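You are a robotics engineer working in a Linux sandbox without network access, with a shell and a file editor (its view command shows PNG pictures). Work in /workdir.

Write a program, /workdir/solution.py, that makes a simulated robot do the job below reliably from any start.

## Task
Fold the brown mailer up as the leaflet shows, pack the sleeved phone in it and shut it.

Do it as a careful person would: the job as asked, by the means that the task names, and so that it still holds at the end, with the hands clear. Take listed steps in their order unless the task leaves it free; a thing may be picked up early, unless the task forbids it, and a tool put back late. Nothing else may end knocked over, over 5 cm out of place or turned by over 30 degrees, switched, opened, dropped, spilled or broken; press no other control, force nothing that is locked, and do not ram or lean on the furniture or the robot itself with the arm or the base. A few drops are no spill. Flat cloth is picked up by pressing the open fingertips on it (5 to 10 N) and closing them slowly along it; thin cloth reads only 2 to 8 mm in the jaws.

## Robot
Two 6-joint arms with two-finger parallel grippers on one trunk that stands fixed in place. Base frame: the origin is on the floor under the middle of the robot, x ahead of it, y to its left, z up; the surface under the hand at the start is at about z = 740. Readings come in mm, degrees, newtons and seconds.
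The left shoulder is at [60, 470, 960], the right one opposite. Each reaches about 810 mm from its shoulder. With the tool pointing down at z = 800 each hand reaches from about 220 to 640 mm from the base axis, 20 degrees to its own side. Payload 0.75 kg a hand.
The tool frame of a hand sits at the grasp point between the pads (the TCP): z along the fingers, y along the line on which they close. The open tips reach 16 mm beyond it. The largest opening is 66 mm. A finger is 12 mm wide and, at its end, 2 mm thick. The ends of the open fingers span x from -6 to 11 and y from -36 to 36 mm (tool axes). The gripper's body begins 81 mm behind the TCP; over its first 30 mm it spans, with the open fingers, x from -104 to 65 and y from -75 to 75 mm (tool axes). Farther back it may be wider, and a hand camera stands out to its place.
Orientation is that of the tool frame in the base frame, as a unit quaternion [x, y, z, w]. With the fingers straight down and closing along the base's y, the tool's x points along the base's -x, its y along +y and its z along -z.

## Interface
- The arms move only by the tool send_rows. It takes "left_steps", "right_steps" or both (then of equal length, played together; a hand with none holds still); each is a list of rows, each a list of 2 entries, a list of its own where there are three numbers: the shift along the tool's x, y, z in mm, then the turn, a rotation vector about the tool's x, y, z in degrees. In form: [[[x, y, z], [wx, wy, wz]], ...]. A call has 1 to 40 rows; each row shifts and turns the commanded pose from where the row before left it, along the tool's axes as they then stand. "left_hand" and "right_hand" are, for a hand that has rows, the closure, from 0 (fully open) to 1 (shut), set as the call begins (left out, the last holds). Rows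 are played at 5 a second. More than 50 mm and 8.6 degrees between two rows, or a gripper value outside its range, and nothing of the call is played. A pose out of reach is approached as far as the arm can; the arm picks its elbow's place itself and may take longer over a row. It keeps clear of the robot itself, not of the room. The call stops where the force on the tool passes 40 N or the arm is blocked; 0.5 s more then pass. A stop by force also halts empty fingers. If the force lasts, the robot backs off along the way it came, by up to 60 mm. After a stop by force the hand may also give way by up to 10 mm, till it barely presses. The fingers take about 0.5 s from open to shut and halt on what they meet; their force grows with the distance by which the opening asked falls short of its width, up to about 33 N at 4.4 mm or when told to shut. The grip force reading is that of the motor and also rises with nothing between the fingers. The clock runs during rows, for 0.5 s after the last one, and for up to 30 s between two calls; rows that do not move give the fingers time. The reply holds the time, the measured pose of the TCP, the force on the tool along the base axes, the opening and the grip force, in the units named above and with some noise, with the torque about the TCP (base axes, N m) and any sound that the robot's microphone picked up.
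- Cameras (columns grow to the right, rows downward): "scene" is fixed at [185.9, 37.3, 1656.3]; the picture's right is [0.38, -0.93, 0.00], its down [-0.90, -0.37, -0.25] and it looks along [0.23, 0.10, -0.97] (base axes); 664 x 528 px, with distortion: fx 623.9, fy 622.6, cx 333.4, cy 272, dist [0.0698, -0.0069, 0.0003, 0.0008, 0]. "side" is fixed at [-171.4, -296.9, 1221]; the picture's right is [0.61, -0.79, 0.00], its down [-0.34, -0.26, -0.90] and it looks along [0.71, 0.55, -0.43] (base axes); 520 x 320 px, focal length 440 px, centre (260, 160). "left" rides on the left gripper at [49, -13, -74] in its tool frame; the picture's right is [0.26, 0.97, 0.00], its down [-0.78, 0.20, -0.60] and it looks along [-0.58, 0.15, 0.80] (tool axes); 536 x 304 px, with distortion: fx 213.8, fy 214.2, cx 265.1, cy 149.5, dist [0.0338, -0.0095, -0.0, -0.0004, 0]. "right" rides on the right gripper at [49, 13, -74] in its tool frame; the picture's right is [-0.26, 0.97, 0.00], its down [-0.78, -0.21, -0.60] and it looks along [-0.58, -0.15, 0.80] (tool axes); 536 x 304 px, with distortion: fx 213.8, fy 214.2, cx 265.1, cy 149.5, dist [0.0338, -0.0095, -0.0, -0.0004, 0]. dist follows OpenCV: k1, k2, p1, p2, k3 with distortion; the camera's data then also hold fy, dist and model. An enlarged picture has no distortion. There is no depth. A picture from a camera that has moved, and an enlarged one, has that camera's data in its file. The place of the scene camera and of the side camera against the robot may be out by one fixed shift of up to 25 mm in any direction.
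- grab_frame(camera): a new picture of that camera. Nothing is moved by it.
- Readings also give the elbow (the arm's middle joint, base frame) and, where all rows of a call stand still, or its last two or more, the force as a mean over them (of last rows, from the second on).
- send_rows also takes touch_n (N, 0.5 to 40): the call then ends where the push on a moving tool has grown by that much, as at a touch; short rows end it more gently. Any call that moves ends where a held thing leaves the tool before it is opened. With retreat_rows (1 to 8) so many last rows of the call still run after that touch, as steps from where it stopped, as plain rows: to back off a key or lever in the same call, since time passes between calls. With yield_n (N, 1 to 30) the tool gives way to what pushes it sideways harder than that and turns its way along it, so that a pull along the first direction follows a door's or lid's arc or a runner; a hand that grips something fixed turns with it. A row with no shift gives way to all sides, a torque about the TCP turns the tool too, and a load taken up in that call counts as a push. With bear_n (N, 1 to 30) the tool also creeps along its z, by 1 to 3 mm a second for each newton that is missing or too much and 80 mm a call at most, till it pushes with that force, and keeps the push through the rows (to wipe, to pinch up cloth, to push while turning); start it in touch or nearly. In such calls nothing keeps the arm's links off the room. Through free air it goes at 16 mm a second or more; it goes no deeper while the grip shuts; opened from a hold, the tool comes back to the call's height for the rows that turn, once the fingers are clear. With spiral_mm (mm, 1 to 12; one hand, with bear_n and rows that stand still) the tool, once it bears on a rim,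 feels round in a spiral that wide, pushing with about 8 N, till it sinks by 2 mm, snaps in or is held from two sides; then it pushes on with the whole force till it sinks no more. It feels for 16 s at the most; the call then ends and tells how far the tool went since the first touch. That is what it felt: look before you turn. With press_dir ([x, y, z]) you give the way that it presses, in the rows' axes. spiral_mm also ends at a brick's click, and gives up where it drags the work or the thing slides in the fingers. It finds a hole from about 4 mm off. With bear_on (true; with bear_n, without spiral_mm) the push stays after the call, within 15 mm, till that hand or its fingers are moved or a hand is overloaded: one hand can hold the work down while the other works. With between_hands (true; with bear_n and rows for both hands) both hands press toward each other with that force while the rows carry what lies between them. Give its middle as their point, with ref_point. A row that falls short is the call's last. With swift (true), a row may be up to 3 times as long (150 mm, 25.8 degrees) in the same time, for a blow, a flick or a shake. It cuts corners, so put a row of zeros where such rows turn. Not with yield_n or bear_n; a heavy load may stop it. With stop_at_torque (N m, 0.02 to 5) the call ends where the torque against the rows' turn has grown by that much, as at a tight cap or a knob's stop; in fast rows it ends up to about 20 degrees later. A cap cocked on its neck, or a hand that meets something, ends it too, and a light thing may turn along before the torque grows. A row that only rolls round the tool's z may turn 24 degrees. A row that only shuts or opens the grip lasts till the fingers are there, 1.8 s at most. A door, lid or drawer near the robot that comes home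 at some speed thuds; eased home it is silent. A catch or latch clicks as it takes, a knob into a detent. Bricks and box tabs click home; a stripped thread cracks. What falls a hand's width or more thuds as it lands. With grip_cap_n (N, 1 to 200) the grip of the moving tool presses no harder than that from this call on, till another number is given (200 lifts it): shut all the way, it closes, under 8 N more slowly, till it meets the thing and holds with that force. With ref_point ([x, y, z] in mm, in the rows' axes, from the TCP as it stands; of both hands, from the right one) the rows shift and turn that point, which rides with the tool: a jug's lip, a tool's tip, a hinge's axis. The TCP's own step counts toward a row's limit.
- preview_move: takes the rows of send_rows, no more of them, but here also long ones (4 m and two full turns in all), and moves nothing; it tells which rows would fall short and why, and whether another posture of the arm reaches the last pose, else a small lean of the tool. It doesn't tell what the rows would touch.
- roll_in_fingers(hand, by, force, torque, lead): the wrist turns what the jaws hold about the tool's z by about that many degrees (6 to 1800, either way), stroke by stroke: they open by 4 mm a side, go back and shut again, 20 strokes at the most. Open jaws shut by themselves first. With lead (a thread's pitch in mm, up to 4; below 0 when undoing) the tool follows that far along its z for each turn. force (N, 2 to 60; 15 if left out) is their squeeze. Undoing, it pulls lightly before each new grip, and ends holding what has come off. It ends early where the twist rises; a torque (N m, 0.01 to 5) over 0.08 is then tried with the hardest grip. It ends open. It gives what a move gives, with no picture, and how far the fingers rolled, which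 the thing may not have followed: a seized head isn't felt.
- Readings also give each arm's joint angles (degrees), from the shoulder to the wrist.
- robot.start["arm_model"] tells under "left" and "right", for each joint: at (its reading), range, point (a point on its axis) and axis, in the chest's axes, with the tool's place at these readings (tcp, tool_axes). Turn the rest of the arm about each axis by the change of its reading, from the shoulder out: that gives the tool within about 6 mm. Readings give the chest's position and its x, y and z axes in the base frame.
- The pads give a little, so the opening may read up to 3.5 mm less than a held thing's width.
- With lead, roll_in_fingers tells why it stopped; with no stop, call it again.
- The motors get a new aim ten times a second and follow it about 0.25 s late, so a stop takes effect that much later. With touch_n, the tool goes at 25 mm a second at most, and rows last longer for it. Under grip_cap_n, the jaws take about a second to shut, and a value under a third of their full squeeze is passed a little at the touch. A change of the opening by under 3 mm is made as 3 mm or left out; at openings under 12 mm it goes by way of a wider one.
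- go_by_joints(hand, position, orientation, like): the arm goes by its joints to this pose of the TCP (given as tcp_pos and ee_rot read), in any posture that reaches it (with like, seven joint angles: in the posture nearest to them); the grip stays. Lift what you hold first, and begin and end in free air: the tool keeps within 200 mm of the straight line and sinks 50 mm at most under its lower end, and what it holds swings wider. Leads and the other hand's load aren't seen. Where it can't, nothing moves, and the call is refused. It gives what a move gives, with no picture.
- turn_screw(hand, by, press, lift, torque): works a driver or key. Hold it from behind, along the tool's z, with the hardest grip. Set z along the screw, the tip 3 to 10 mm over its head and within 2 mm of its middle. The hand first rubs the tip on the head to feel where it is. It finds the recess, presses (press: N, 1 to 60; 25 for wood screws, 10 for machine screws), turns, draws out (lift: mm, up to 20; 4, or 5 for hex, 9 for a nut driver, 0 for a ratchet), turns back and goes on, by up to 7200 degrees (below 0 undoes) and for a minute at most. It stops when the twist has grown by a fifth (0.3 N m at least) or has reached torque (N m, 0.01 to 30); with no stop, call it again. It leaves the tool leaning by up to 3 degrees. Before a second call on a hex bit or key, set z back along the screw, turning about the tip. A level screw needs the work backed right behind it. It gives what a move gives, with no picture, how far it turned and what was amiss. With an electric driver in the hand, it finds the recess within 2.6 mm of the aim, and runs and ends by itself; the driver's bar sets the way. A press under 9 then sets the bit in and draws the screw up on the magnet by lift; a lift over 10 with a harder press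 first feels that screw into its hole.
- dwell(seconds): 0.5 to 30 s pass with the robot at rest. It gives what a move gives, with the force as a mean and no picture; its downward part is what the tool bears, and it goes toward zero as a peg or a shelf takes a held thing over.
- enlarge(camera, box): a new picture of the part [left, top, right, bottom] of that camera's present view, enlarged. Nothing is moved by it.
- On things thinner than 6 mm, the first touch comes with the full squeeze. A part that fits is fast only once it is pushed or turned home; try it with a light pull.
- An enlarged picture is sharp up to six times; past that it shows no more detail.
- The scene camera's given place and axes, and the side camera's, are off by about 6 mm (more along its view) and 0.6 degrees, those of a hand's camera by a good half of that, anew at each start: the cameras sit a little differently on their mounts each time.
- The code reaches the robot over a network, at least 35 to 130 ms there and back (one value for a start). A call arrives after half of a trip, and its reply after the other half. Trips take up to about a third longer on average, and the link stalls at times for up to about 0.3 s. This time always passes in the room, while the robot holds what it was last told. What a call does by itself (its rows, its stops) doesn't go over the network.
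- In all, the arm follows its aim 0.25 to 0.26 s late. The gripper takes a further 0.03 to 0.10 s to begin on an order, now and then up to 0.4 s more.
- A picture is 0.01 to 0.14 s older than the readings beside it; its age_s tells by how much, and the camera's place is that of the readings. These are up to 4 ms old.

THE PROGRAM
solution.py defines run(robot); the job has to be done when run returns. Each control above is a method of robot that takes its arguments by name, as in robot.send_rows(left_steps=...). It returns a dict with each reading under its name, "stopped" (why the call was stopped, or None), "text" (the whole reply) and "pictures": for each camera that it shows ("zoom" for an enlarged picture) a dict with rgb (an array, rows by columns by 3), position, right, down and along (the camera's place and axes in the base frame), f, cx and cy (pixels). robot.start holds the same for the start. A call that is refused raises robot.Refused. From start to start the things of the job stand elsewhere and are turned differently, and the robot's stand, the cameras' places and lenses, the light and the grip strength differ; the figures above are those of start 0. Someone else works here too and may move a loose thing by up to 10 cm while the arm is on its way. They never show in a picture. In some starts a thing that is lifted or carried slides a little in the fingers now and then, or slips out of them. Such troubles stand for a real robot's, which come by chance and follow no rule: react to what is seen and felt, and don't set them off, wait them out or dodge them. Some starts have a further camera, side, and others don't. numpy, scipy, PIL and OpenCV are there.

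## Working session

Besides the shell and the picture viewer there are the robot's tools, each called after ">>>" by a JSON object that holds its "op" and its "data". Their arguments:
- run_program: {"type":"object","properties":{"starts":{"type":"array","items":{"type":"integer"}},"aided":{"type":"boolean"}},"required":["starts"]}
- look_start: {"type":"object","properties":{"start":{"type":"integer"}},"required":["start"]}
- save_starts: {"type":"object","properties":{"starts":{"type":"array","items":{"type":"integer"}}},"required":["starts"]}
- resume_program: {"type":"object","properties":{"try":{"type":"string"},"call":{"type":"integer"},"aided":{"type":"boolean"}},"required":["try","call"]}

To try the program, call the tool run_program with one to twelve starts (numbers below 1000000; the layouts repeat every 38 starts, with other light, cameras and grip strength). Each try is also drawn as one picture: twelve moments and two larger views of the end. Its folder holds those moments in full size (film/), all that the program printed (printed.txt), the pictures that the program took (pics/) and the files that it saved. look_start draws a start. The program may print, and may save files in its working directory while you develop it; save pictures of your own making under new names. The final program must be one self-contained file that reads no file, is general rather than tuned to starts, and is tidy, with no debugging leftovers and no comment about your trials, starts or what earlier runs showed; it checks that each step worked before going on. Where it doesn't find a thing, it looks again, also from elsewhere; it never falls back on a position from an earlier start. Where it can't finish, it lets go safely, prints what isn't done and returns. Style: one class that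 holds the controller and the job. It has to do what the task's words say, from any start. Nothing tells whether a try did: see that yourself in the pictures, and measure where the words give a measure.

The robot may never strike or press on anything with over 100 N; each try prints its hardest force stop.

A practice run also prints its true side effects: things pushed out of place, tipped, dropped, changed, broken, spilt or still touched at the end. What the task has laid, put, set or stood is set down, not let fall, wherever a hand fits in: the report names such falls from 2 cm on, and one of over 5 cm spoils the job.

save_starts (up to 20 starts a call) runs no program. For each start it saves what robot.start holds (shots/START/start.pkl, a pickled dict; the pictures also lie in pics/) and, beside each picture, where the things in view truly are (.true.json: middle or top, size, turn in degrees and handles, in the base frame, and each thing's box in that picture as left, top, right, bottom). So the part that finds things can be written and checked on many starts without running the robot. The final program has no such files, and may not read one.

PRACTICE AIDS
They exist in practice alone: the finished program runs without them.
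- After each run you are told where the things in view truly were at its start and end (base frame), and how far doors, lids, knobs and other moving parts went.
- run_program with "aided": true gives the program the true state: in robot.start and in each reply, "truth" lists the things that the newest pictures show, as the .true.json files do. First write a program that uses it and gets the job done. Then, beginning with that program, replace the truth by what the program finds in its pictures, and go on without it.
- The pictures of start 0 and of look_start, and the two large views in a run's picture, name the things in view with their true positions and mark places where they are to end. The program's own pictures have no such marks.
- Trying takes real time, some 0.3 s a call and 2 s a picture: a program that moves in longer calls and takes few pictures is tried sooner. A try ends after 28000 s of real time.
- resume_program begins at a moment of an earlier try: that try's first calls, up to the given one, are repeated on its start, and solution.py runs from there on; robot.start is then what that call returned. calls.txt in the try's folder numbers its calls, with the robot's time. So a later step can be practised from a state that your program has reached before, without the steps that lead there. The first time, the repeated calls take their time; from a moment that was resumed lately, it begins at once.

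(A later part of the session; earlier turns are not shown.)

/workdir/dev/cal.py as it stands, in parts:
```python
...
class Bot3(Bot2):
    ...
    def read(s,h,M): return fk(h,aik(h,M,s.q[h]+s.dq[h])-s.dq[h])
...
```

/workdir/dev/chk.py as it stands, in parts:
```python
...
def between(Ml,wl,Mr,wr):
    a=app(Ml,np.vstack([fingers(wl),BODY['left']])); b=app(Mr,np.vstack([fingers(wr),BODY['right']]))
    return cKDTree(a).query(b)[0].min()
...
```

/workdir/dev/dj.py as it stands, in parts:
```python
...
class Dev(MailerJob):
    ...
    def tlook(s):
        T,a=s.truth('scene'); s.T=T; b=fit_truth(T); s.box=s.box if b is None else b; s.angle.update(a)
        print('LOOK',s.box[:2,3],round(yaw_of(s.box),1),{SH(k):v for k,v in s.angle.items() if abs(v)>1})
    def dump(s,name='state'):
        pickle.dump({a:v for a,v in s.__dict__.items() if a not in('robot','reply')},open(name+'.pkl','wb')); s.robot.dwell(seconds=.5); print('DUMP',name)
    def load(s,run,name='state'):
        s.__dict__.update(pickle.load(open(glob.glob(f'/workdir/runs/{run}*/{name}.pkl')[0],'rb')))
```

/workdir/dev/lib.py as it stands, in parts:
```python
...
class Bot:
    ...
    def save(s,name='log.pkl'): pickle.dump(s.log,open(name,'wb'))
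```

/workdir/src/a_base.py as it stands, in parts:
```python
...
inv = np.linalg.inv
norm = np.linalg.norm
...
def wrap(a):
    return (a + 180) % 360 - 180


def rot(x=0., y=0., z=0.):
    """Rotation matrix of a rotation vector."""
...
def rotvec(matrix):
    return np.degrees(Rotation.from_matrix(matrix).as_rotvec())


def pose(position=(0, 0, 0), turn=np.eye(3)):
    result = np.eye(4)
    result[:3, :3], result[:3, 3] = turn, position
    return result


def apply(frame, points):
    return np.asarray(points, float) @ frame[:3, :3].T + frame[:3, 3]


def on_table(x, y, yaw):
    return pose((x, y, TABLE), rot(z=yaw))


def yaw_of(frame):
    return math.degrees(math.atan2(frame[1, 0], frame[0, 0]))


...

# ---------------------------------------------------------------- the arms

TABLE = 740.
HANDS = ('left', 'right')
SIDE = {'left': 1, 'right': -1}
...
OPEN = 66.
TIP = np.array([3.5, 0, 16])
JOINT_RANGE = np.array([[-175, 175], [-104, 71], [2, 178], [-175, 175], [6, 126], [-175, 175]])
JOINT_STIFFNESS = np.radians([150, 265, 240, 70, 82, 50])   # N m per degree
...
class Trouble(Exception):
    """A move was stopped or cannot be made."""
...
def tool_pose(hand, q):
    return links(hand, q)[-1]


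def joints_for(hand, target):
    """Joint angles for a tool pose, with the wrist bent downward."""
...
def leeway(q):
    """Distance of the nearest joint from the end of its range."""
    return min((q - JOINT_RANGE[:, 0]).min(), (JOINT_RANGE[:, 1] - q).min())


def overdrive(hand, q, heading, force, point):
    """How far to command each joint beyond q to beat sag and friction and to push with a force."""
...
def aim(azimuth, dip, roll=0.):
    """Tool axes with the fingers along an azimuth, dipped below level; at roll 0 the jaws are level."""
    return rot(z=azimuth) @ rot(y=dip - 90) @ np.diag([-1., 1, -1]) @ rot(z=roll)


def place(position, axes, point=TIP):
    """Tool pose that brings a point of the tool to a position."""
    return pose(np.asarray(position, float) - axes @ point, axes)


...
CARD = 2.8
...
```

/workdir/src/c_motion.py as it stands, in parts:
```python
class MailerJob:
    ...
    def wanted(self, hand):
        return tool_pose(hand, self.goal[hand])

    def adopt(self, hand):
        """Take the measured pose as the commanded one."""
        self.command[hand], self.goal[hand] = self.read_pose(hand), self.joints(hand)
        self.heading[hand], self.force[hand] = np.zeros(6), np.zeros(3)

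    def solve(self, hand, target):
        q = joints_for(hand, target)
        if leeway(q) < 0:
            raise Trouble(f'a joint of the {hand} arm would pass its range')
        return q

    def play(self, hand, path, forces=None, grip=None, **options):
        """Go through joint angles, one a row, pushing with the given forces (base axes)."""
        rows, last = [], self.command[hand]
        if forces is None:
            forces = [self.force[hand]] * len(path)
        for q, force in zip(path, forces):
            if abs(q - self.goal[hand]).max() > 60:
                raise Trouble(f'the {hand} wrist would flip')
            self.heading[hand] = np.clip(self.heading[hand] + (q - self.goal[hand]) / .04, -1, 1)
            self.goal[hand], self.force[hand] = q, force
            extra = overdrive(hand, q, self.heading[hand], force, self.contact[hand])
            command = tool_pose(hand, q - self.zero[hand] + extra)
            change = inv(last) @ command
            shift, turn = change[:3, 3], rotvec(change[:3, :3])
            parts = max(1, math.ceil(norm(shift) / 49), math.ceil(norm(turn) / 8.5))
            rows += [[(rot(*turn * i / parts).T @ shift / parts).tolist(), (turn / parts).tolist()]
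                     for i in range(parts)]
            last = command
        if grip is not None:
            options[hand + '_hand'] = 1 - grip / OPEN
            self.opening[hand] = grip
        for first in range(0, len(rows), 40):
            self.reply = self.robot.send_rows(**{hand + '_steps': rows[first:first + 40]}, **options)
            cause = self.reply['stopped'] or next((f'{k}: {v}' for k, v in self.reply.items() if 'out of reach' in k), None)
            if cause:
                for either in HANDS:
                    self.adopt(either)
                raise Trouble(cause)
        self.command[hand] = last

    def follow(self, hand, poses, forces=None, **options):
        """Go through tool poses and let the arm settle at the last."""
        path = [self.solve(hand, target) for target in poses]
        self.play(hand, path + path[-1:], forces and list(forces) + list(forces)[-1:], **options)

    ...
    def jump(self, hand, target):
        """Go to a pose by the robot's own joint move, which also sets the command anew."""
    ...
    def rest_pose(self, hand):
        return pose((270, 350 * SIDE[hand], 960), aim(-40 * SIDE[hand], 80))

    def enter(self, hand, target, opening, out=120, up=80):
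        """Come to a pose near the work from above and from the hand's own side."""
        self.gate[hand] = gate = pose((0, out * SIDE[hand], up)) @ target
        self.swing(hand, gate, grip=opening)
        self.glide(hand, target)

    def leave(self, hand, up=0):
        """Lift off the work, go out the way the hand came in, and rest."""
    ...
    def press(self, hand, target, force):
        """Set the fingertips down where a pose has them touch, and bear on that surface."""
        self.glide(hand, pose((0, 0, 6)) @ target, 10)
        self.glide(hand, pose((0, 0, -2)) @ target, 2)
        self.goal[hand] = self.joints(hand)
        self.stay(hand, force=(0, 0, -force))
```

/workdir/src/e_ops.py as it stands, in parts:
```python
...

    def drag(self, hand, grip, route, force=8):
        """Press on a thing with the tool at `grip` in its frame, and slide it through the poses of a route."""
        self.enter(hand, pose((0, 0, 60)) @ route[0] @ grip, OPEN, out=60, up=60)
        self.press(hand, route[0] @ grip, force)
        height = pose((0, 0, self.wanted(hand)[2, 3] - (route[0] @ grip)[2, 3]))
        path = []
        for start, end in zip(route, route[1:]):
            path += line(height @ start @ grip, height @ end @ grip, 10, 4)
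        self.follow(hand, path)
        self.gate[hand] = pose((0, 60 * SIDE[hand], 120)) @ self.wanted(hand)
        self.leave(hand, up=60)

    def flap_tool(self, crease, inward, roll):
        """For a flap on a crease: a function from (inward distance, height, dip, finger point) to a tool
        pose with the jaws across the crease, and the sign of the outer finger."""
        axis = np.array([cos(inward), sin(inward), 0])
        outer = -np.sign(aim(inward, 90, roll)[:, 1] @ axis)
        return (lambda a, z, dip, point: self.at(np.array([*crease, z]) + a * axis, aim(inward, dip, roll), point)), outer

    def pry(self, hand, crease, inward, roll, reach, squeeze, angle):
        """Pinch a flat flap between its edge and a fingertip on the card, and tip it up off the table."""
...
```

View /workdir/start0/pics/000_scene.png

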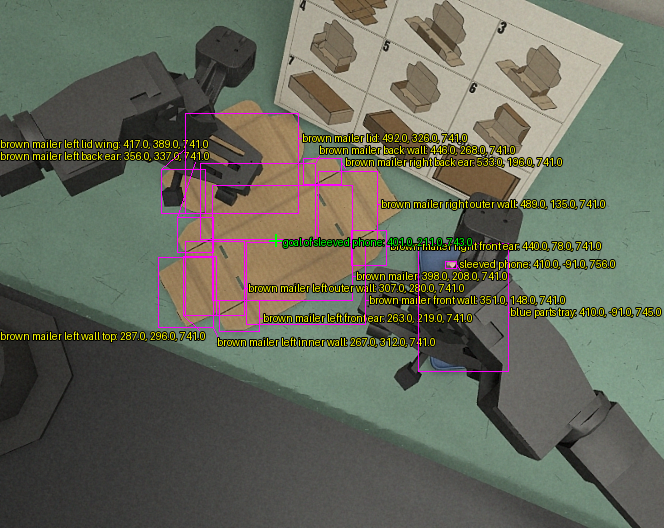

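View /workdir/leaf.png

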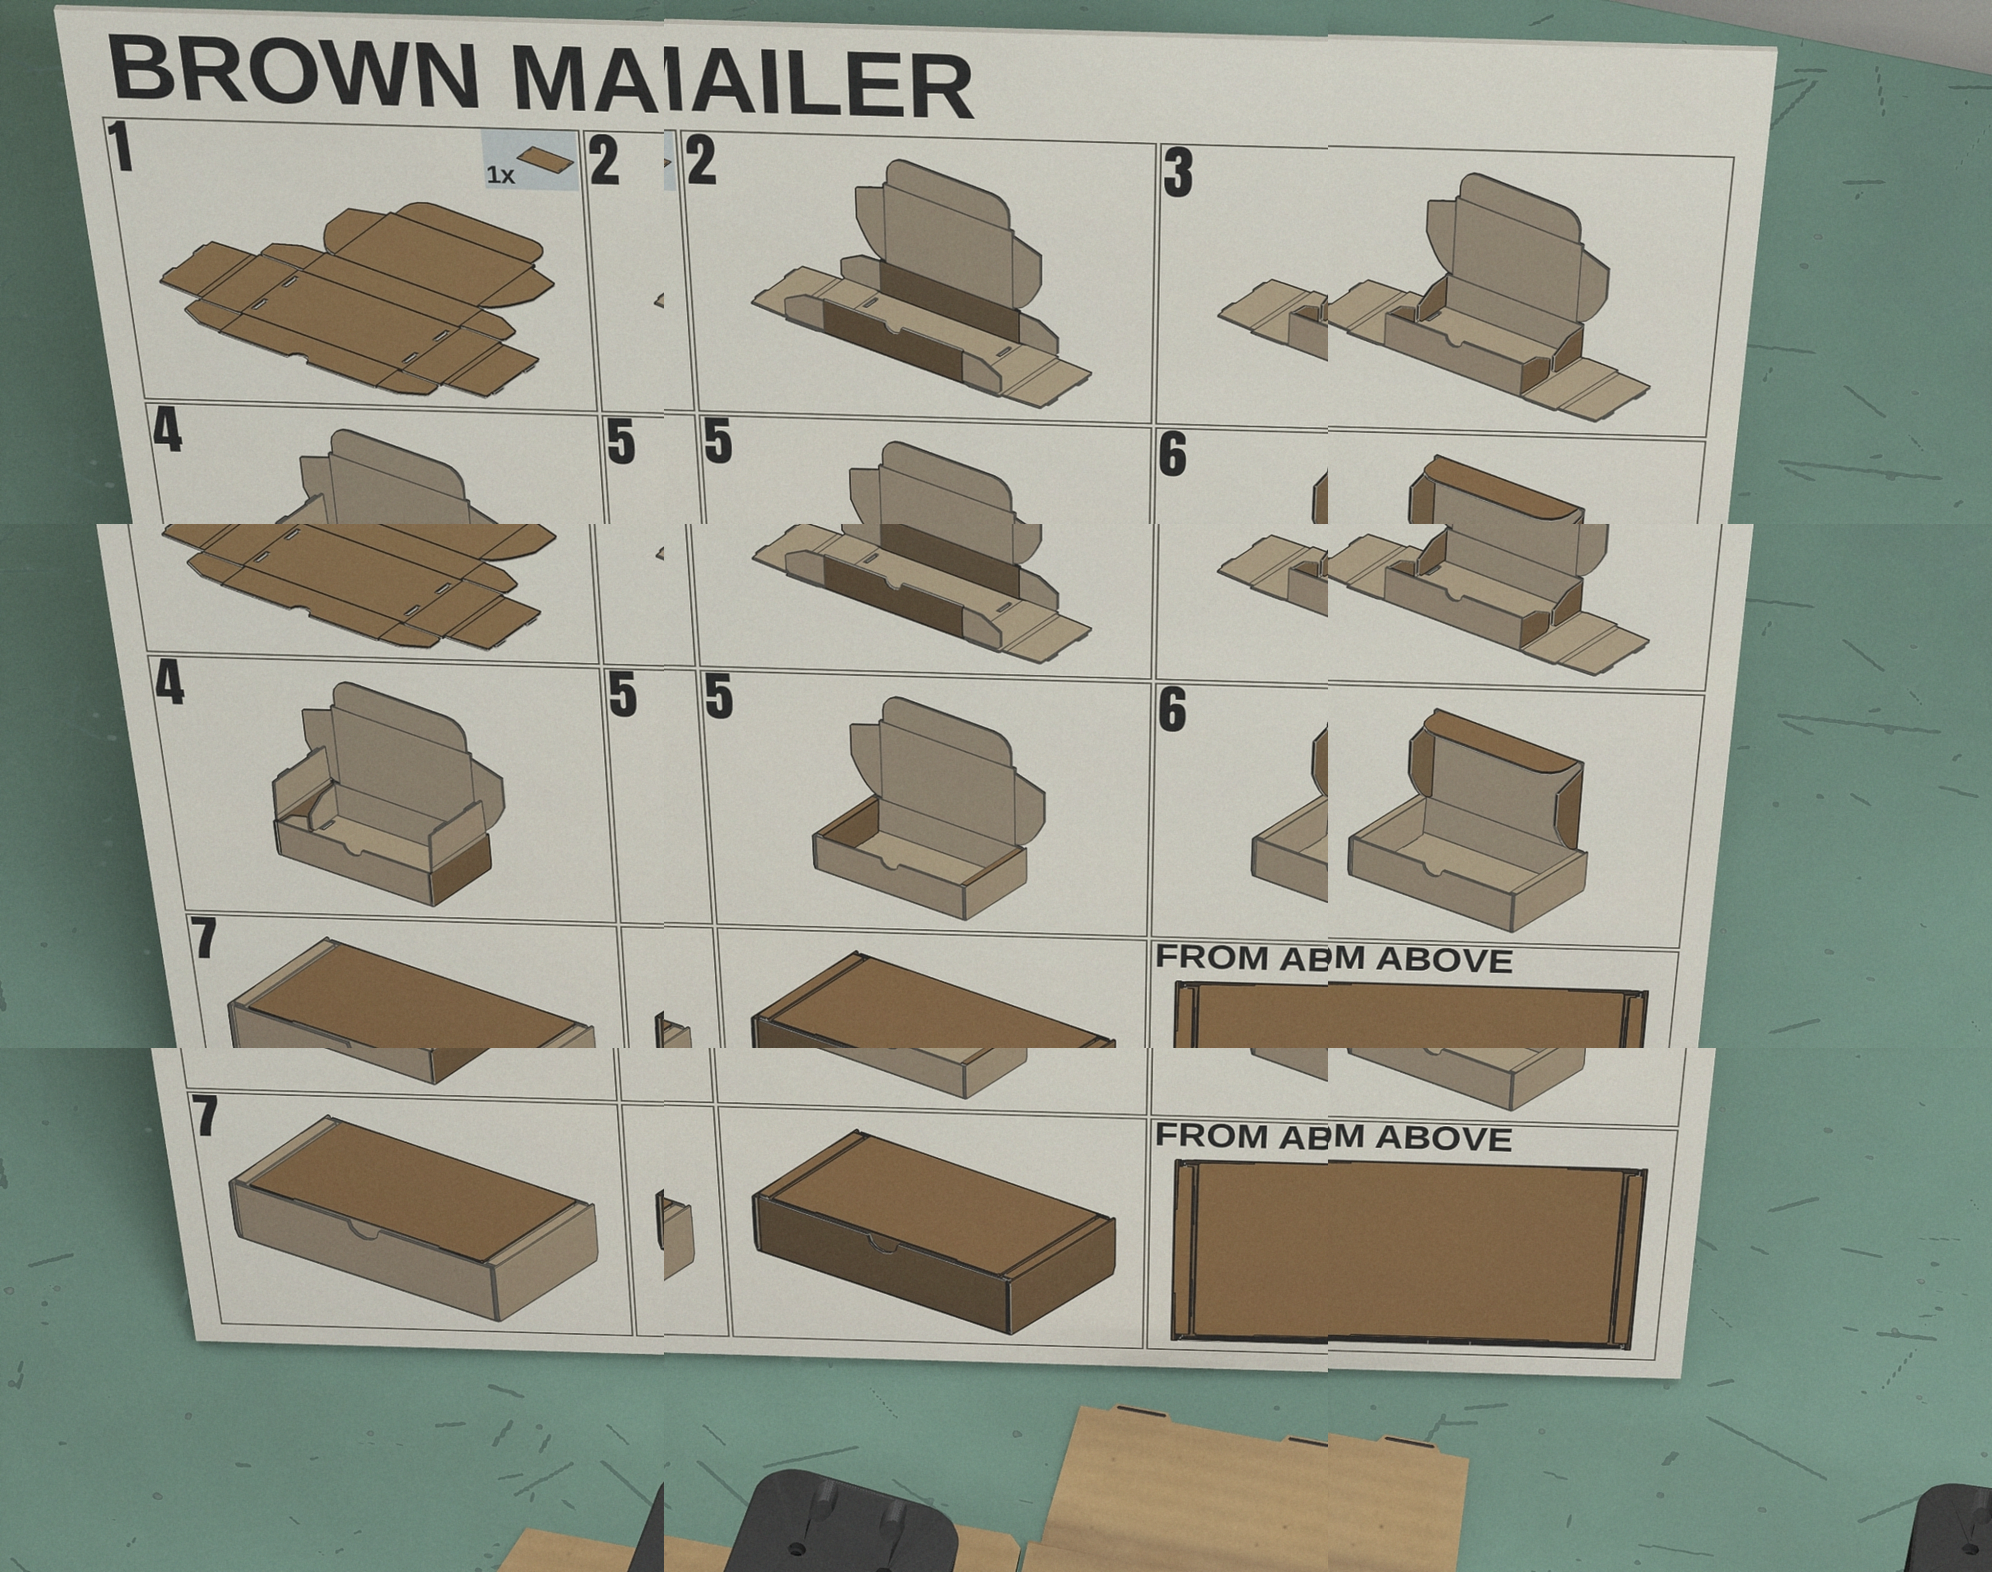

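```bash
cd /workdir; cat montage.py; python3 - <<'E'
from PIL import Image
import glob
fs=sorted(glob.glob('runs/032_start25/film/*.png'))
print([Image.open(f).size for f in fs][:2])
ims=[Image.open(fs[i]).convert('RGB') for i in (3,4,5,9)]
w,h=ims[0].size
M=Image.new('RGB',(2*w,2*h))
for i,im in enumerate(ims): M.paste(im,((i%2)*w,(i//2)*h))
M.thumbnail((1400,1100)); M.save('v.png')
E
```

```text
import cv2,numpy as np,json,pickle
for part,rng in enumerate([range(0,12),range(12,24),range(24,38)]):
    ims=[]
    for s in rng:
        im=cv2.imread(f'shots/{s}/pics/000_scene.png')
        im=cv2.resize(im,(480,380)); cv2.putText(im,str(s),(5,25),0,0.8,(0,0,255),2); ims.append(im)
    while len(ims)%4: ims.append(np.zeros_like(ims[0]))
    cv2.imwrite(f'm{part}.png',np.vstack([np.hstack(ims[i:i+4]) for i in range(0,len(ims),4)]))
for s in range(38):
    T={}
    for c in ['scene','side','left','right']:
        try:
            for t in json.load(open(f'shots/{s}/pics/000_{c}.true.json'))['things']: T[t['name']]=t
        except Exception as e: pass
    st=pickle.load(open(f'shots/{s}/start.pkl','rb'))
    m=T.get('brown mailer');p=T.get('sleeved phone',{})
    print(s,m['centre'],m['size'],m['yaw'],'|',p.get('centre'),p.get('size'),p.get('yaw'),'|',T.get('brown mailer inside',{}).get('size'),[k for k in T if not k.startswith('brown') and k!='sleeved phone'],st['pictures']['scene']['position'],st['pictures']['scene']['rgb'].shape,st['chest position'])
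[(640, 400), (640, 400)]
```

View /workdir/v.png

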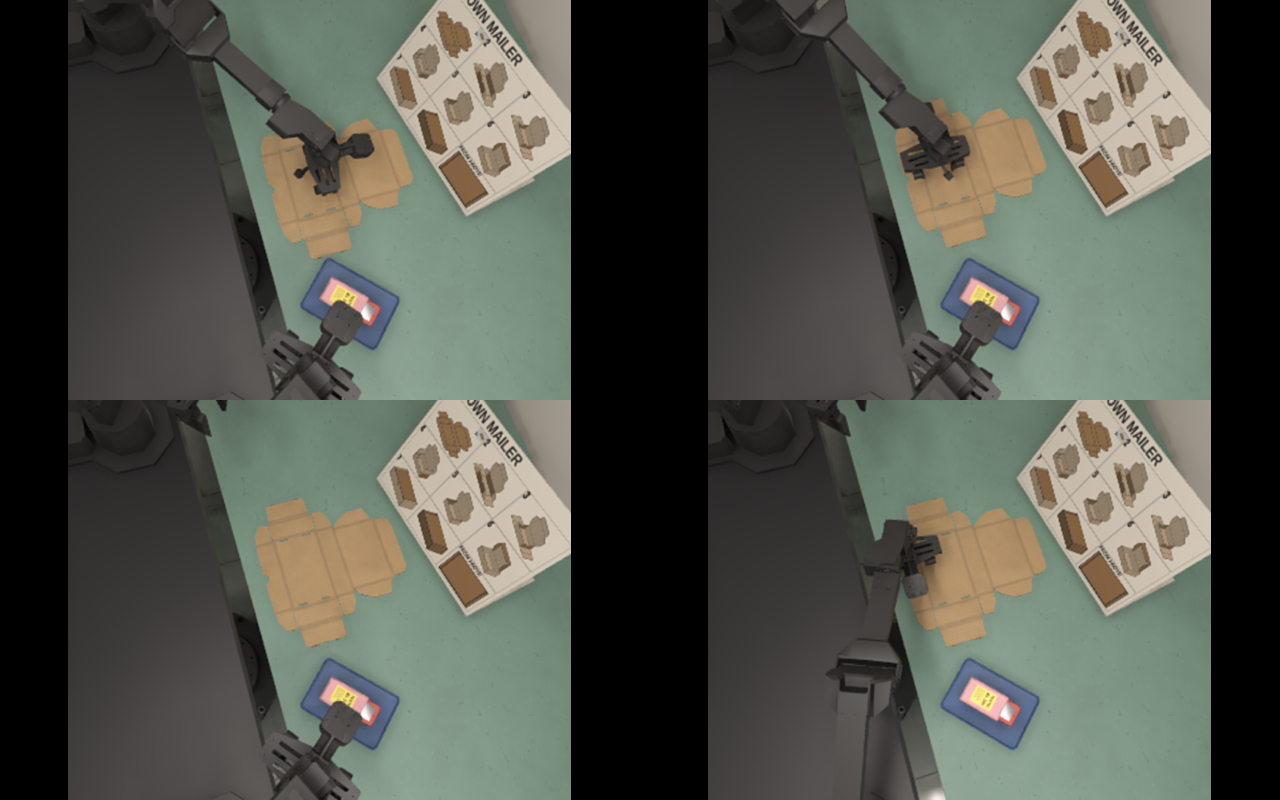

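```bash
cd /workdir; python3 - <<'E'
import re
s=open('src/c_motion.py').read()
a=s.index('    def play(self'); b=s.index('    def follow(self')
new='''    def commands(self, hand, path, forces=None):
        """The poses to command for a path of joint angles, pushing with the given forces (base axes)."""
        poses = []
        for q, force in zip(path, forces or [self.force[hand]] * len(path)):
            if abs(q - self.goal[hand]).max() > 60:
                raise Trouble(f'the {hand} wrist would flip')
            self.heading[hand] = np.clip(self.heading[hand] + (q - self.goal[hand]) / .04, -1, 1)
            self.goal[hand], self.force[hand] = q, np.asarray(force, float)
            extra = overdrive(hand, q, self.heading[hand], self.force[hand], self.contact[hand])
            poses.append(tool_pose(hand, q - self.zero[hand] + extra))
        return poses

    def send(self, commands, **options):
        """Play equally long lists of commanded poses for one hand or both."""
        rows = {hand: [] for hand in commands}
        for poses in zip(*commands.values()):
            changes = [inv(self.command[hand]) @ target for hand, target in zip(commands, poses)]
            parts = max(math.ceil(max(norm(c[:3, 3]) / 49, norm(rotvec(c[:3, :3])) / 8.5, 1)) for c in changes)
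            for hand, target, change in zip(commands, poses, changes):
                shift, turn = change[:3, 3] / parts, rotvec(change[:3, :3]) / parts
                rows[hand] += [[(rot(*turn * i).T @ shift).tolist(), turn.tolist()] for i in range(parts)]
                self.command[hand] = target
        for first in range(0, len(rows[hand]), 40):
            self.reply = self.robot.send_rows(**{h + '_steps': rows[h][first:first + 40] for h in rows}, **options)
            cause = self.reply['stopped'] or next((k for k in self.reply if 'out of reach' in k), None)
            if cause:
                for either in HANDS:
                    self.adopt(either)
                raise Trouble(cause)

    def play(self, hand, path, forces=None, grip=None, **options):
        """Go through joint angles, one a row."""
        if grip is not None:
            options[hand + '_hand'] = 1 - grip / OPEN
            self.opening[hand] = grip
        self.send({hand: self.commands(hand, path, forces)}, **options)

'''
s=s[:a]+new+s[b:]
open('src/c_motion.py','w').write(s)
s=open('src/e_ops.py').read()
a=s.index('    def drag(self'); b=s.index('    def flap_tool')
new='''    def drag(self, spots, route, force=7):
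        """Press on the flat blank at a spot for each hand, and slide it through the poses of a route."""
        axes = {hand: aim(-75 * SIDE[hand], 68) for hand in spots}
        tool = lambda hand, box: place(apply(box, (*spots[hand], CARD)), axes[hand], (9.5, 0, 16))
        for hand in spots:
            self.contact[hand] = TIP
            self.enter(hand, pose((0, 0, 30)) @ tool(hand, route[0]), 12, out=50, up=60)
            self.press(hand, tool(hand, route[0]), force)
        commands = {}
        for hand in spots:
            height = pose((0, 0, self.wanted(hand)[2, 3] - tool(hand, route[0])[2, 3]))
            poses = [height @ tool(hand, box) for box in route]
            moves = np.diff([p[:3, 3] for p in poses], axis=0)
            forces = [force * (.4 * move / max(1, norm(move)) - (0, 0, 1)) for move in moves]
            path = [self.solve(hand, p) for p in poses[1:]]
            commands[hand] = self.commands(hand, path + path[-1:] * 3, forces + forces[-1:] * 2 + [(0, 0, -force)])
        self.send(commands)
        for hand in spots:
            self.gate[hand] = pose((0, 50 * SIDE[hand], 90)) @ self.wanted(hand)
            self.leave(hand, up=25)

'''
s=s[:a]+new+s[b:]
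open('src/e_ops.py','w').write(s)
s=open('src/a_base.py').read()
s=s.replace('''# ---------------------------------------------------------------- the arms
''','''def between(start, end, mm=8, degrees=3):
    """Poses on the table that lead evenly from one to another, both included."""
    shift, turn = end[:2, 3] - start[:2, 3], wrap(yaw_of(end) - yaw_of(start))
    count = math.ceil(max(1, norm(shift) / mm, abs(turn) / degrees))
    return [on_table(*(start[:2, 3] + shift * t), yaw_of(start) + turn * t) for t in np.linspace(0, 1, count + 1)]


# ---------------------------------------------------------------- the arms
''')
open('src/a_base.py','w').write(s)
E
cat > solution.py <<'E'
import sys; sys.path.insert(0,'/workdir/dev')
from dj import *
def run(robot):
    j=Dev(robot); d,k=pickle.load(open('/workdir/runs/015_start25/state.pkl','rb')); j.zero=d['dq']; j.mount=d['X']
    for h in HANDS: j.jump(h,j.rest_pose(h))
    j.tlook(); print({k:(t['centre'],t['yaw']) for k,t in j.T.items() if 'mailer' not in k})
    j.drag({'left':(-115,72),'right':(75,-40)},between(j.box,on_table(350,60,0)))
    j.tlook(); j.dump('y0')
    j.pry('right',(-25,-54),90,90,45,12,25); j.tlook()
    j.pry('left',(0,203.5),-90,-90,39,12,25); j.tlook(); j.dump('pried')
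E
python3 -c "
import sys; sys.path.insert(0,'dev')
from dj import *
for y in (-91,-45,0):
  b=on_table(360,40,y); print(apply(b,(-115,72,0)),apply(b,(75,-40,0)))"
```

```text
[434.  153.7 740. ] [318.7 -34.3 740. ]
[329.6 172.2 740. ] [384.7 -41.3 740. ]
[245. 112. 740.] [435.   0. 740.]
```

>>> {"op": "resume_program", "data": {"try": "015_start25", "call": 32, "aided": true}}

```text
start 25: the program crashed; ended at 87 s after 14 calls; force stops 0; side effects: return box is still touched; return box left side is still touched; return box left inner is still touched; picture: runs/033_start25/film.png
truly, at the start (base frame, mm): brown mailer middle [374.0, 25.0, 741.0], turned -91.0 degrees; sleeved phone middle [375.0, -280.0, 756.0], turned -137.0 degrees; brown mailer inside top [378.0, 25.0, 743.0], turned -91.0 degrees; brown mailer right inner wall middle [370.0, -142.0, 741.0], turned to 0.0 degrees (shut 90.0, open 0.0); brown mailer right wall top middle [371.0, -117.0, 741.0], turned to 0.0 degrees (shut 90.0, open 0.0); blue parts tray middle [375.0, -280.0, 745.0], turned -137.0 degrees; brown mailer right outer wall middle [371.0, -91.0, 741.0], turned to 0.0 degrees (shut 90.0, open 0.0); brown mailer right front ear middle [296.0, -86.0, 741.0], turned to -0.0 degrees (shut 90.0, open 0.0); brown mailer right back ear middle [446.0, -90.0, 741.0], turned to 0.0 degrees (shut 90.0, open 0.0); brown mailer front wall middle [298.0, 27.0, 741.0], turned to 0.0 degrees (shut 90.0, open 0.0); brown mailer left front ear middle [301.0, 140.0, 741.0], turned to -0.0 degrees (shut 90.0, open 0.0); brown mailer left outer wall middle [377.0, 141.0, 741.0], turned to 0.0 degrees (shut 90.0, open 0.0); brown mailer left wall top middle [377.0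, 167.0, 741.0], turned to 0.0 degrees (shut 90.0, open 0.0); brown mailer right lid wing middle [525.0, -76.0, 741.0], turned to 0.0 degrees (shut 90.0, open 0.0); brown mailer left inner wall middle [378.0, 192.0, 741.0], turned to 0.0 degrees (shut 90.0, open 0.0); brown mailer back wall middle [451.0, 23.0, 741.0], turned to -0.0 degrees (shut 90.0, open 0.0)
truly, at the end (base frame, mm): brown mailer middle [370.0, 65.0, 741.0], turned -39.0 degrees; sleeved phone middle [375.0, -280.0, 756.0], turned -137.0 degrees; brown mailer inside top [372.0, 69.0, 743.0], turned -39.0 degrees; brown mailer left wall top middle [259.0, 155.0, 741.0], turned to -0.1 degrees (shut 90.0, open 0.0); brown mailer left outer wall middle [279.0, 138.0, 741.0], turned to -0.0 degrees (shut 90.0, open 0.0); brown mailer left inner wall middle [240.0, 170.0, 742.0], turned to 0.4 degrees (shut 90.0, open 0.0); brown mailer right outer wall middle [460.0, -7.0, 742.0], turned to 0.1 degrees (shut 90.0, open 0.0); brown mailer right front ear middle [411.0, -64.0, 742.0], turned to 0.1 degrees (shut 90.0, open 0.0); brown mailer right wall top middle [480.0, -24.0, 742.0], turned to -0.0 degrees (shut 90.0, open 0.0); brown mailer left back ear middle [329.0, 195.0, 742.0], turned to 0.2 degrees (shut 90.0, open 0.0); brown mailer left front ear middle [235.0, 78.0, 742.0], turned to 0.0 degrees (shut 90.0, open 0.0); brown mailer right inner wall middle [500.0, -39.0, 742.0], turned to -0.0 degrees (shut 90.0, open 0.0); brown mailer front wall middle [322.0, 6.0, 742.0], turned to 0.2 degrees (shut 90.0, open 0.0); brown mailer right back ear middle [505.0, 53.0, 742.0], turned to 0.1 degrees (shut 90.0, open 0.0); brown mailer back wall middle [418.0, 125.0, 742.0], turned to 0.0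 degrees (shut 90.0, open 0.0); brown mailer left lid wing middle [390.0, 246.0, 742.0], turned to 0.1 degrees (shut 90.0, open 0.0)
truly, parts that move: brown mailer right inner wall turns from 90 (shut) to 0 (open) degrees: 0 at the start, 0 to 0 on the way, -0 at the end; brown mailer right wall top turns from 90 (shut) to 0 (open) degrees: 0 at the start, 0 to 0 on the way, -0 at the end; brown mailer right outer wall turns from 90 (shut) to 0 (open) degrees: 0 at the start, 0 to 0.1 on the way, 0.1 at the end; brown mailer right front ear turns from 90 (shut) to 0 (open) degrees: -0 at the start, -0 to 0.1 on the way, 0.1 at the end; brown mailer right back ear turns from 90 (shut) to 0 (open) degrees: 0 at the start, 0 to 0.1 on the way, 0.1 at the end; brown mailer front wall turns from 90 (shut) to 0 (open) degrees: 0 at the start, 0 to 0.2 on the way, 0.2 at the end; brown mailer left front ear turns from 90 (shut) to 0 (open) degrees: -0 at the start, -0 to -0 on the way, 0 at the end; brown mailer left outer wall turns from 90 (shut) to 0 (open) degrees: 0 at the start, 0 to 0 on the way, -0 at the end
LOOK [374.  25.] -91.2 {}
{'sleeved phone': ([375.0, -280.0, 756.0], -137.0), 'blue parts tray': ([375.0, -280.0, 745.0], -137.0)}
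Traceback (most recent call last):
  File "solution.py", line 7, in run
    j.drag({'left':(-115,72),'right':(75,-40)},between(j.box,on_table(350,60,0)))
    ~~~~~~^^^^^^^^^^^^^^^^^^^^^^^^^^^^^^^^^^^^^^^^^^^^^^^^^^^^^^^^^^^^^^^^^^^^^^^
  File "/workdir/dev/job.py", line 395, in drag
    self.send(commands)
    ~~~~~~~~~^^^^^^^^^^
  File "/workdir/dev/job.py", line 290, in send
    raise Trouble(cause)
job.Trouble: left hand out of reach, approached as far as the arm can
```

```bash
cd /workdir; tail -5 runs/033_start25/calls.txt; ls runs/033_start25; python3 -c "
import sys; sys.path.insert(0,'dev')
from dj import *
for b in between(on_table(374,25,-91),on_table(350,60,0))[::3]:
  print(round(yaw_of(b)),[joints_for(h,place(apply(b,(*s,CARD)),aim(-75*SIDE[h],68),(9.5,0,16))).round() for h,s in {'left':(-115,72),'right':(75,-40)}.items()])"
```

```text
42 76.5 s send_rows
43 77.9 s send_rows
44 79.7 s send_rows
45 81.1 s send_rows
46 87.1 s send_rows
calls.txt
film
film.png
pics
printed.txt
solution.py
-91 [array([ 35.,  39.,  94.,  27.,  32., -61.]), array([ 54.,  37., 100.,  19.,  24., -37.])]
-82 [array([ 35.,  36., 101.,  30.,  29., -64.]), array([ 53.,  37.,  99.,  20.,  25., -39.])]
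-73 [array([ 36.,  33., 107.,  33.,  26., -67.]), array([ 52.,  38.,  97.,  20.,  26., -40.])]
-65 [array([ 37.,  31., 113.,  36.,  23., -70.]), array([ 51.,  39.,  95.,  20.,  27., -40.])]
-56 [array([ 39.,  28., 118.,  40.,  20., -72.]), array([ 50.,  41.,  92.,  19.,  29., -40.])]
-47 [array([ 41.,  26., 122.,  44.,  18., -74.]), array([ 50.,  42.,  89.,  18.,  30., -40.])]
-38 [array([ 44.,  25., 126.,  47.,  15., -76.]), array([ 49.,  44.,  85.,  18.,  32., -39.])]
-29 [array([ 47.,  24., 128.,  50.,  13., -75.]), array([ 49.,  46.,  81.,  17.,  35., -38.])]
-21 [array([ 51.,  23., 130.,  52.,  11., -73.]), array([ 49.,  48.,  76.,  16.,  37., -37.])]
-12 [array([ 55.,  23., 130.,  50.,  10., -69.]), array([ 50.,  51.,  71.,  15.,  39., -35.])]
-3 [array([ 59.,  23., 130.,  45.,   9., -60.]), array([ 50.,  54.,  65.,  14.,  42., -33.])]
```

View /workdir/runs/033_start25/film.png

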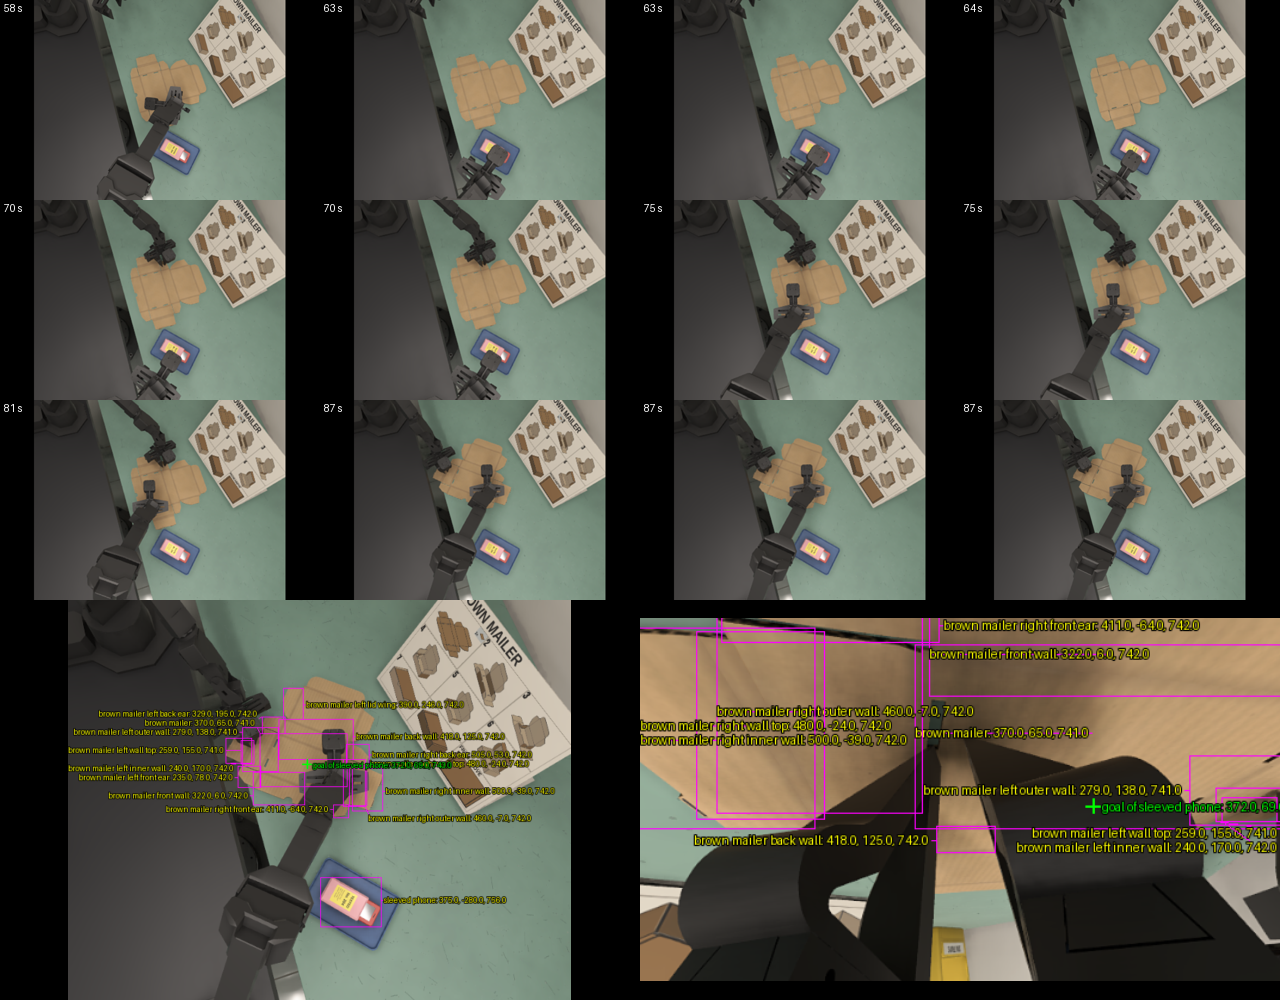

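```bash
cd /workdir; python3 - <<'E'
s=open('src/a_base.py').read()
s=s.replace('[6, 126]','[11, 126]')
s=s.replace('''def place(position''','''def upright(hand, position, heading, lean):
    """Tool axes with the fingers down, leant so that they point away from the shoulder."""
    away = np.asarray(position[:2]) - (60, 470 * SIDE[hand])
    away *= lean / norm(away)
    return rot(away[1], -away[0]) @ aim(heading, 90)


def room(hand, poses):
    """The least leeway of the joints over some tool poses."""
    try:
        return min(leeway(joints_for(hand, target)) for target in poses)
    except Trouble:
        return -99


def place(position''')
open('src/a_base.py','w').write(s)
s=open('src/e_ops.py').read()
a=s.index("        axes = {hand: aim(-75"); b=s.index("        for hand in spots:\n            self.contact")
s=s[:a]+'''        def tool(hand, box, lean=None):
            spot = apply(box, (*spots[hand], CARD))
            return place(spot, upright(hand, spot, 0, leans[hand] if lean is None else lean))

        leans = {hand: max(range(0, 36, 5), key=lambda lean: min(20, room(hand, [tool(hand, box, lean) for box in route])))
                 for hand in spots}
'''+s[b:]
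open('src/e_ops.py','w').write(s)
E
python3 -c "
import sys; sys.path.insert(0,'dev')
from dj import *
print(upright('left',(400,470),0,20))"
```

```text
Traceback (most recent call last):
  File "<string>", line 4, in <module>
    print(upright('left',(400,470),0,20))
          ~~~~~~~^^^^^^^^^^^^^^^^^^^^^^^
  File "/workdir/dev/job.py", line 152, in upright
    away *= lean / norm(away)
numpy._core._exceptions._UFuncOutputCastingError: Cannot cast ufunc 'multiply' output from dtype('float64') to dtype('int64') with casting rule 'same_kind'
```

>>> {"op": "resume_program", "data": {"try": "015_start25", "call": 32, "aided": true}}

```text
start 25: the program crashed; ended at 115 s after 32 calls; force stops 0; side effects: return box is still touched; return box front is still touched; picture: runs/034_start25/film.png
truly, at the start (base frame, mm): brown mailer middle [374.0, 25.0, 741.0], turned -91.0 degrees; sleeved phone middle [375.0, -280.0, 756.0], turned -137.0 degrees; brown mailer inside top [378.0, 25.0, 743.0], turned -91.0 degrees; brown mailer right inner wall middle [370.0, -142.0, 741.0], turned to 0.0 degrees (shut 90.0, open 0.0); brown mailer right wall top middle [371.0, -117.0, 741.0], turned to 0.0 degrees (shut 90.0, open 0.0); blue parts tray middle [375.0, -280.0, 745.0], turned -137.0 degrees; brown mailer right outer wall middle [371.0, -91.0, 741.0], turned to 0.0 degrees (shut 90.0, open 0.0); brown mailer right front ear middle [296.0, -86.0, 741.0], turned to -0.0 degrees (shut 90.0, open 0.0); brown mailer right back ear middle [446.0, -90.0, 741.0], turned to 0.0 degrees (shut 90.0, open 0.0); brown mailer front wall middle [298.0, 27.0, 741.0], turned to 0.0 degrees (shut 90.0, open 0.0); brown mailer left front ear middle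 [301.0, 140.0, 741.0], turned to -0.0 degrees (shut 90.0, open 0.0); brown mailer left outer wall middle [377.0, 141.0, 741.0], turned to 0.0 degrees (shut 90.0, open 0.0); brown mailer left wall top middle [377.0, 167.0, 741.0], turned to 0.0 degrees (shut 90.0, open 0.0); brown mailer right lid wing middle [525.0, -76.0, 741.0], turned to 0.0 degrees (shut 90.0, open 0.0); brown mailer left inner wall middle [378.0, 192.0, 741.0], turned to 0.0 degrees (shut 90.0, open 0.0); brown mailer back wall middle [451.0, 23.0, 741.0], turned to -0.0 degrees (shut 90.0, open 0.0)
truly, at the end (base frame, mm): brown mailer middle [347.0, 62.0, 741.0], turned -19.0 degrees; sleeved phone middle [375.0, -280.0, 756.0], turned -137.0 degrees; brown mailer inside top [349.0, 66.0, 743.0], turned -19.0 degrees; brown mailer front wall middle [323.0, -10.0, 742.0], turned to 0.2 degrees (shut 90.0, open 0.0); brown mailer left front ear middle [216.0, 28.0, 742.0], turned to 0.0 degrees (shut 90.0, open 0.0); brown mailer left outer wall middle [238.0, 100.0, 742.0], turned to 0.4 degrees (shut 90.0, open 0.0); brown mailer right front ear middle [430.0, -45.0, 742.0], turned to 0.1 degrees (shut 90.0, open 0.0); brown mailer left wall top middle [213.0, 109.0, 742.0], turned to 0.7 degrees (shut 90.0, open 0.0); brown mailer back wall middle [372.0, 135.0, 742.0], turned to -0.0 degrees (shut 90.0, open 0.0); brown mailer right outer wall middle [457.0, 25.0, 742.0], turned to 0.1 degrees (shut 90.0, open 0.0); brown mailer left inner wall middle [189.0, 117.0, 742.0], turned to 0.0 degrees (shut 90.0, open 0.0); brown mailer left back ear middle [265.0, 170.0, 742.0], turned to 0.1 degrees (shut 90.0, open 0.0); brown mailer right wall top middle [482.0, 16.0, 742.0], turned to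 -0.0 degrees (shut 90.0, open 0.0); brown mailer right back ear middle [479.0, 97.0, 742.0], turned to 0.1 degrees (shut 90.0, open 0.0); brown mailer right inner wall middle [506.0, 8.0, 742.0], turned to -0.0 degrees (shut 90.0, open 0.0); brown mailer lid middle [397.0, 206.0, 742.0], turned to -0.0 degrees (shut 90.0, open 0.0)
truly, parts that move: brown mailer right inner wall turns from 90 (shut) to 0 (open) degrees: 0 at the start, 0 to 0 on the way, -0 at the end; brown mailer right wall top turns from 90 (shut) to 0 (open) degrees: 0 at the start, 0 to 0 on the way, -0 at the end; brown mailer right outer wall turns from 90 (shut) to 0 (open) degrees: 0 at the start, 0 to 0.1 on the way, 0.1 at the end; brown mailer right front ear turns from 90 (shut) to 0 (open) degrees: -0 at the start, -0 to 0.1 on the way, 0.1 at the end; brown mailer right back ear turns from 90 (shut) to 0 (open) degrees: 0 at the start, 0 to 0.1 on the way, 0.1 at the end; brown mailer front wall turns from 90 (shut) to 0 (open) degrees: 0 at the start, 0 to 0.3 on the way, 0.2 at the end; brown mailer left front ear turns from 90 (shut) to 0 (open) degrees: -0 at the start, -0 to -0 on the way, 0 at the end; brown mailer left outer wall turns from 90 (shut) to 0 (open) degrees: 0 at the start, -0.1 to 0.4 on the way, 0.4 at the end
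LOOK [374.  25.] -91.2 {}
{'sleeved phone': ([375.0, -280.0, 756.0], -137.0), 'blue parts tray': ([375.0, -280.0, 745.0], -137.0)}
LOOK [348.6  64.9] -18.8 {}
DUMP y0
pressed pt [-24.3 -44.1   3.6] err [ 0.2 -0.5  0.4] w 60.0 g 0.0 F [ 0.7  5.8 18.5] oF [ 2.3 -0.5 -1.2] {} [349.0, 65.0, 742.0] -19.0 0
pinched pt [-24.7 -49.8   3. ] err [-0.2 -1.3  0.1] w 50.4 g 13.2 F [ 1.   0.7 17. ] oF [ 2.  -0.  -0.4] {} [347.0, 62.0, 741.0] -19.0 0
Traceback (most recent call last):
  File "solution.py", line 9, in run
    j.pry('right',(-25,-54),90,90,45,12,25); j.tlook()
    ~~~~~^^^^^^^^^^^^^^^^^^^^^^^^^^^^^^^^^^
  File "/workdir/dev/job.py", line 442, in pry
    self.follow(hand, [tilt(a) for a in steps(-2, most, 1.5)])
    ~~~~~~~~~~~^^^^^^^^^^^^^^^^^^^^^^^^^^^^^^^^^^^^^^^^^^^^^^^
  File "/workdir/dev/job.py", line 316, in follow
    path = [self.solve(hand, target) for target in poses]
            ~~~~~~~~~~^^^^^^^^^^^^^^
  File "/workdir/dev/job.py", line 274, in solve
    raise Trouble(f'a joint of the {hand} arm would pass its range')
job.Trouble: a joint of the right arm would pass its range
```

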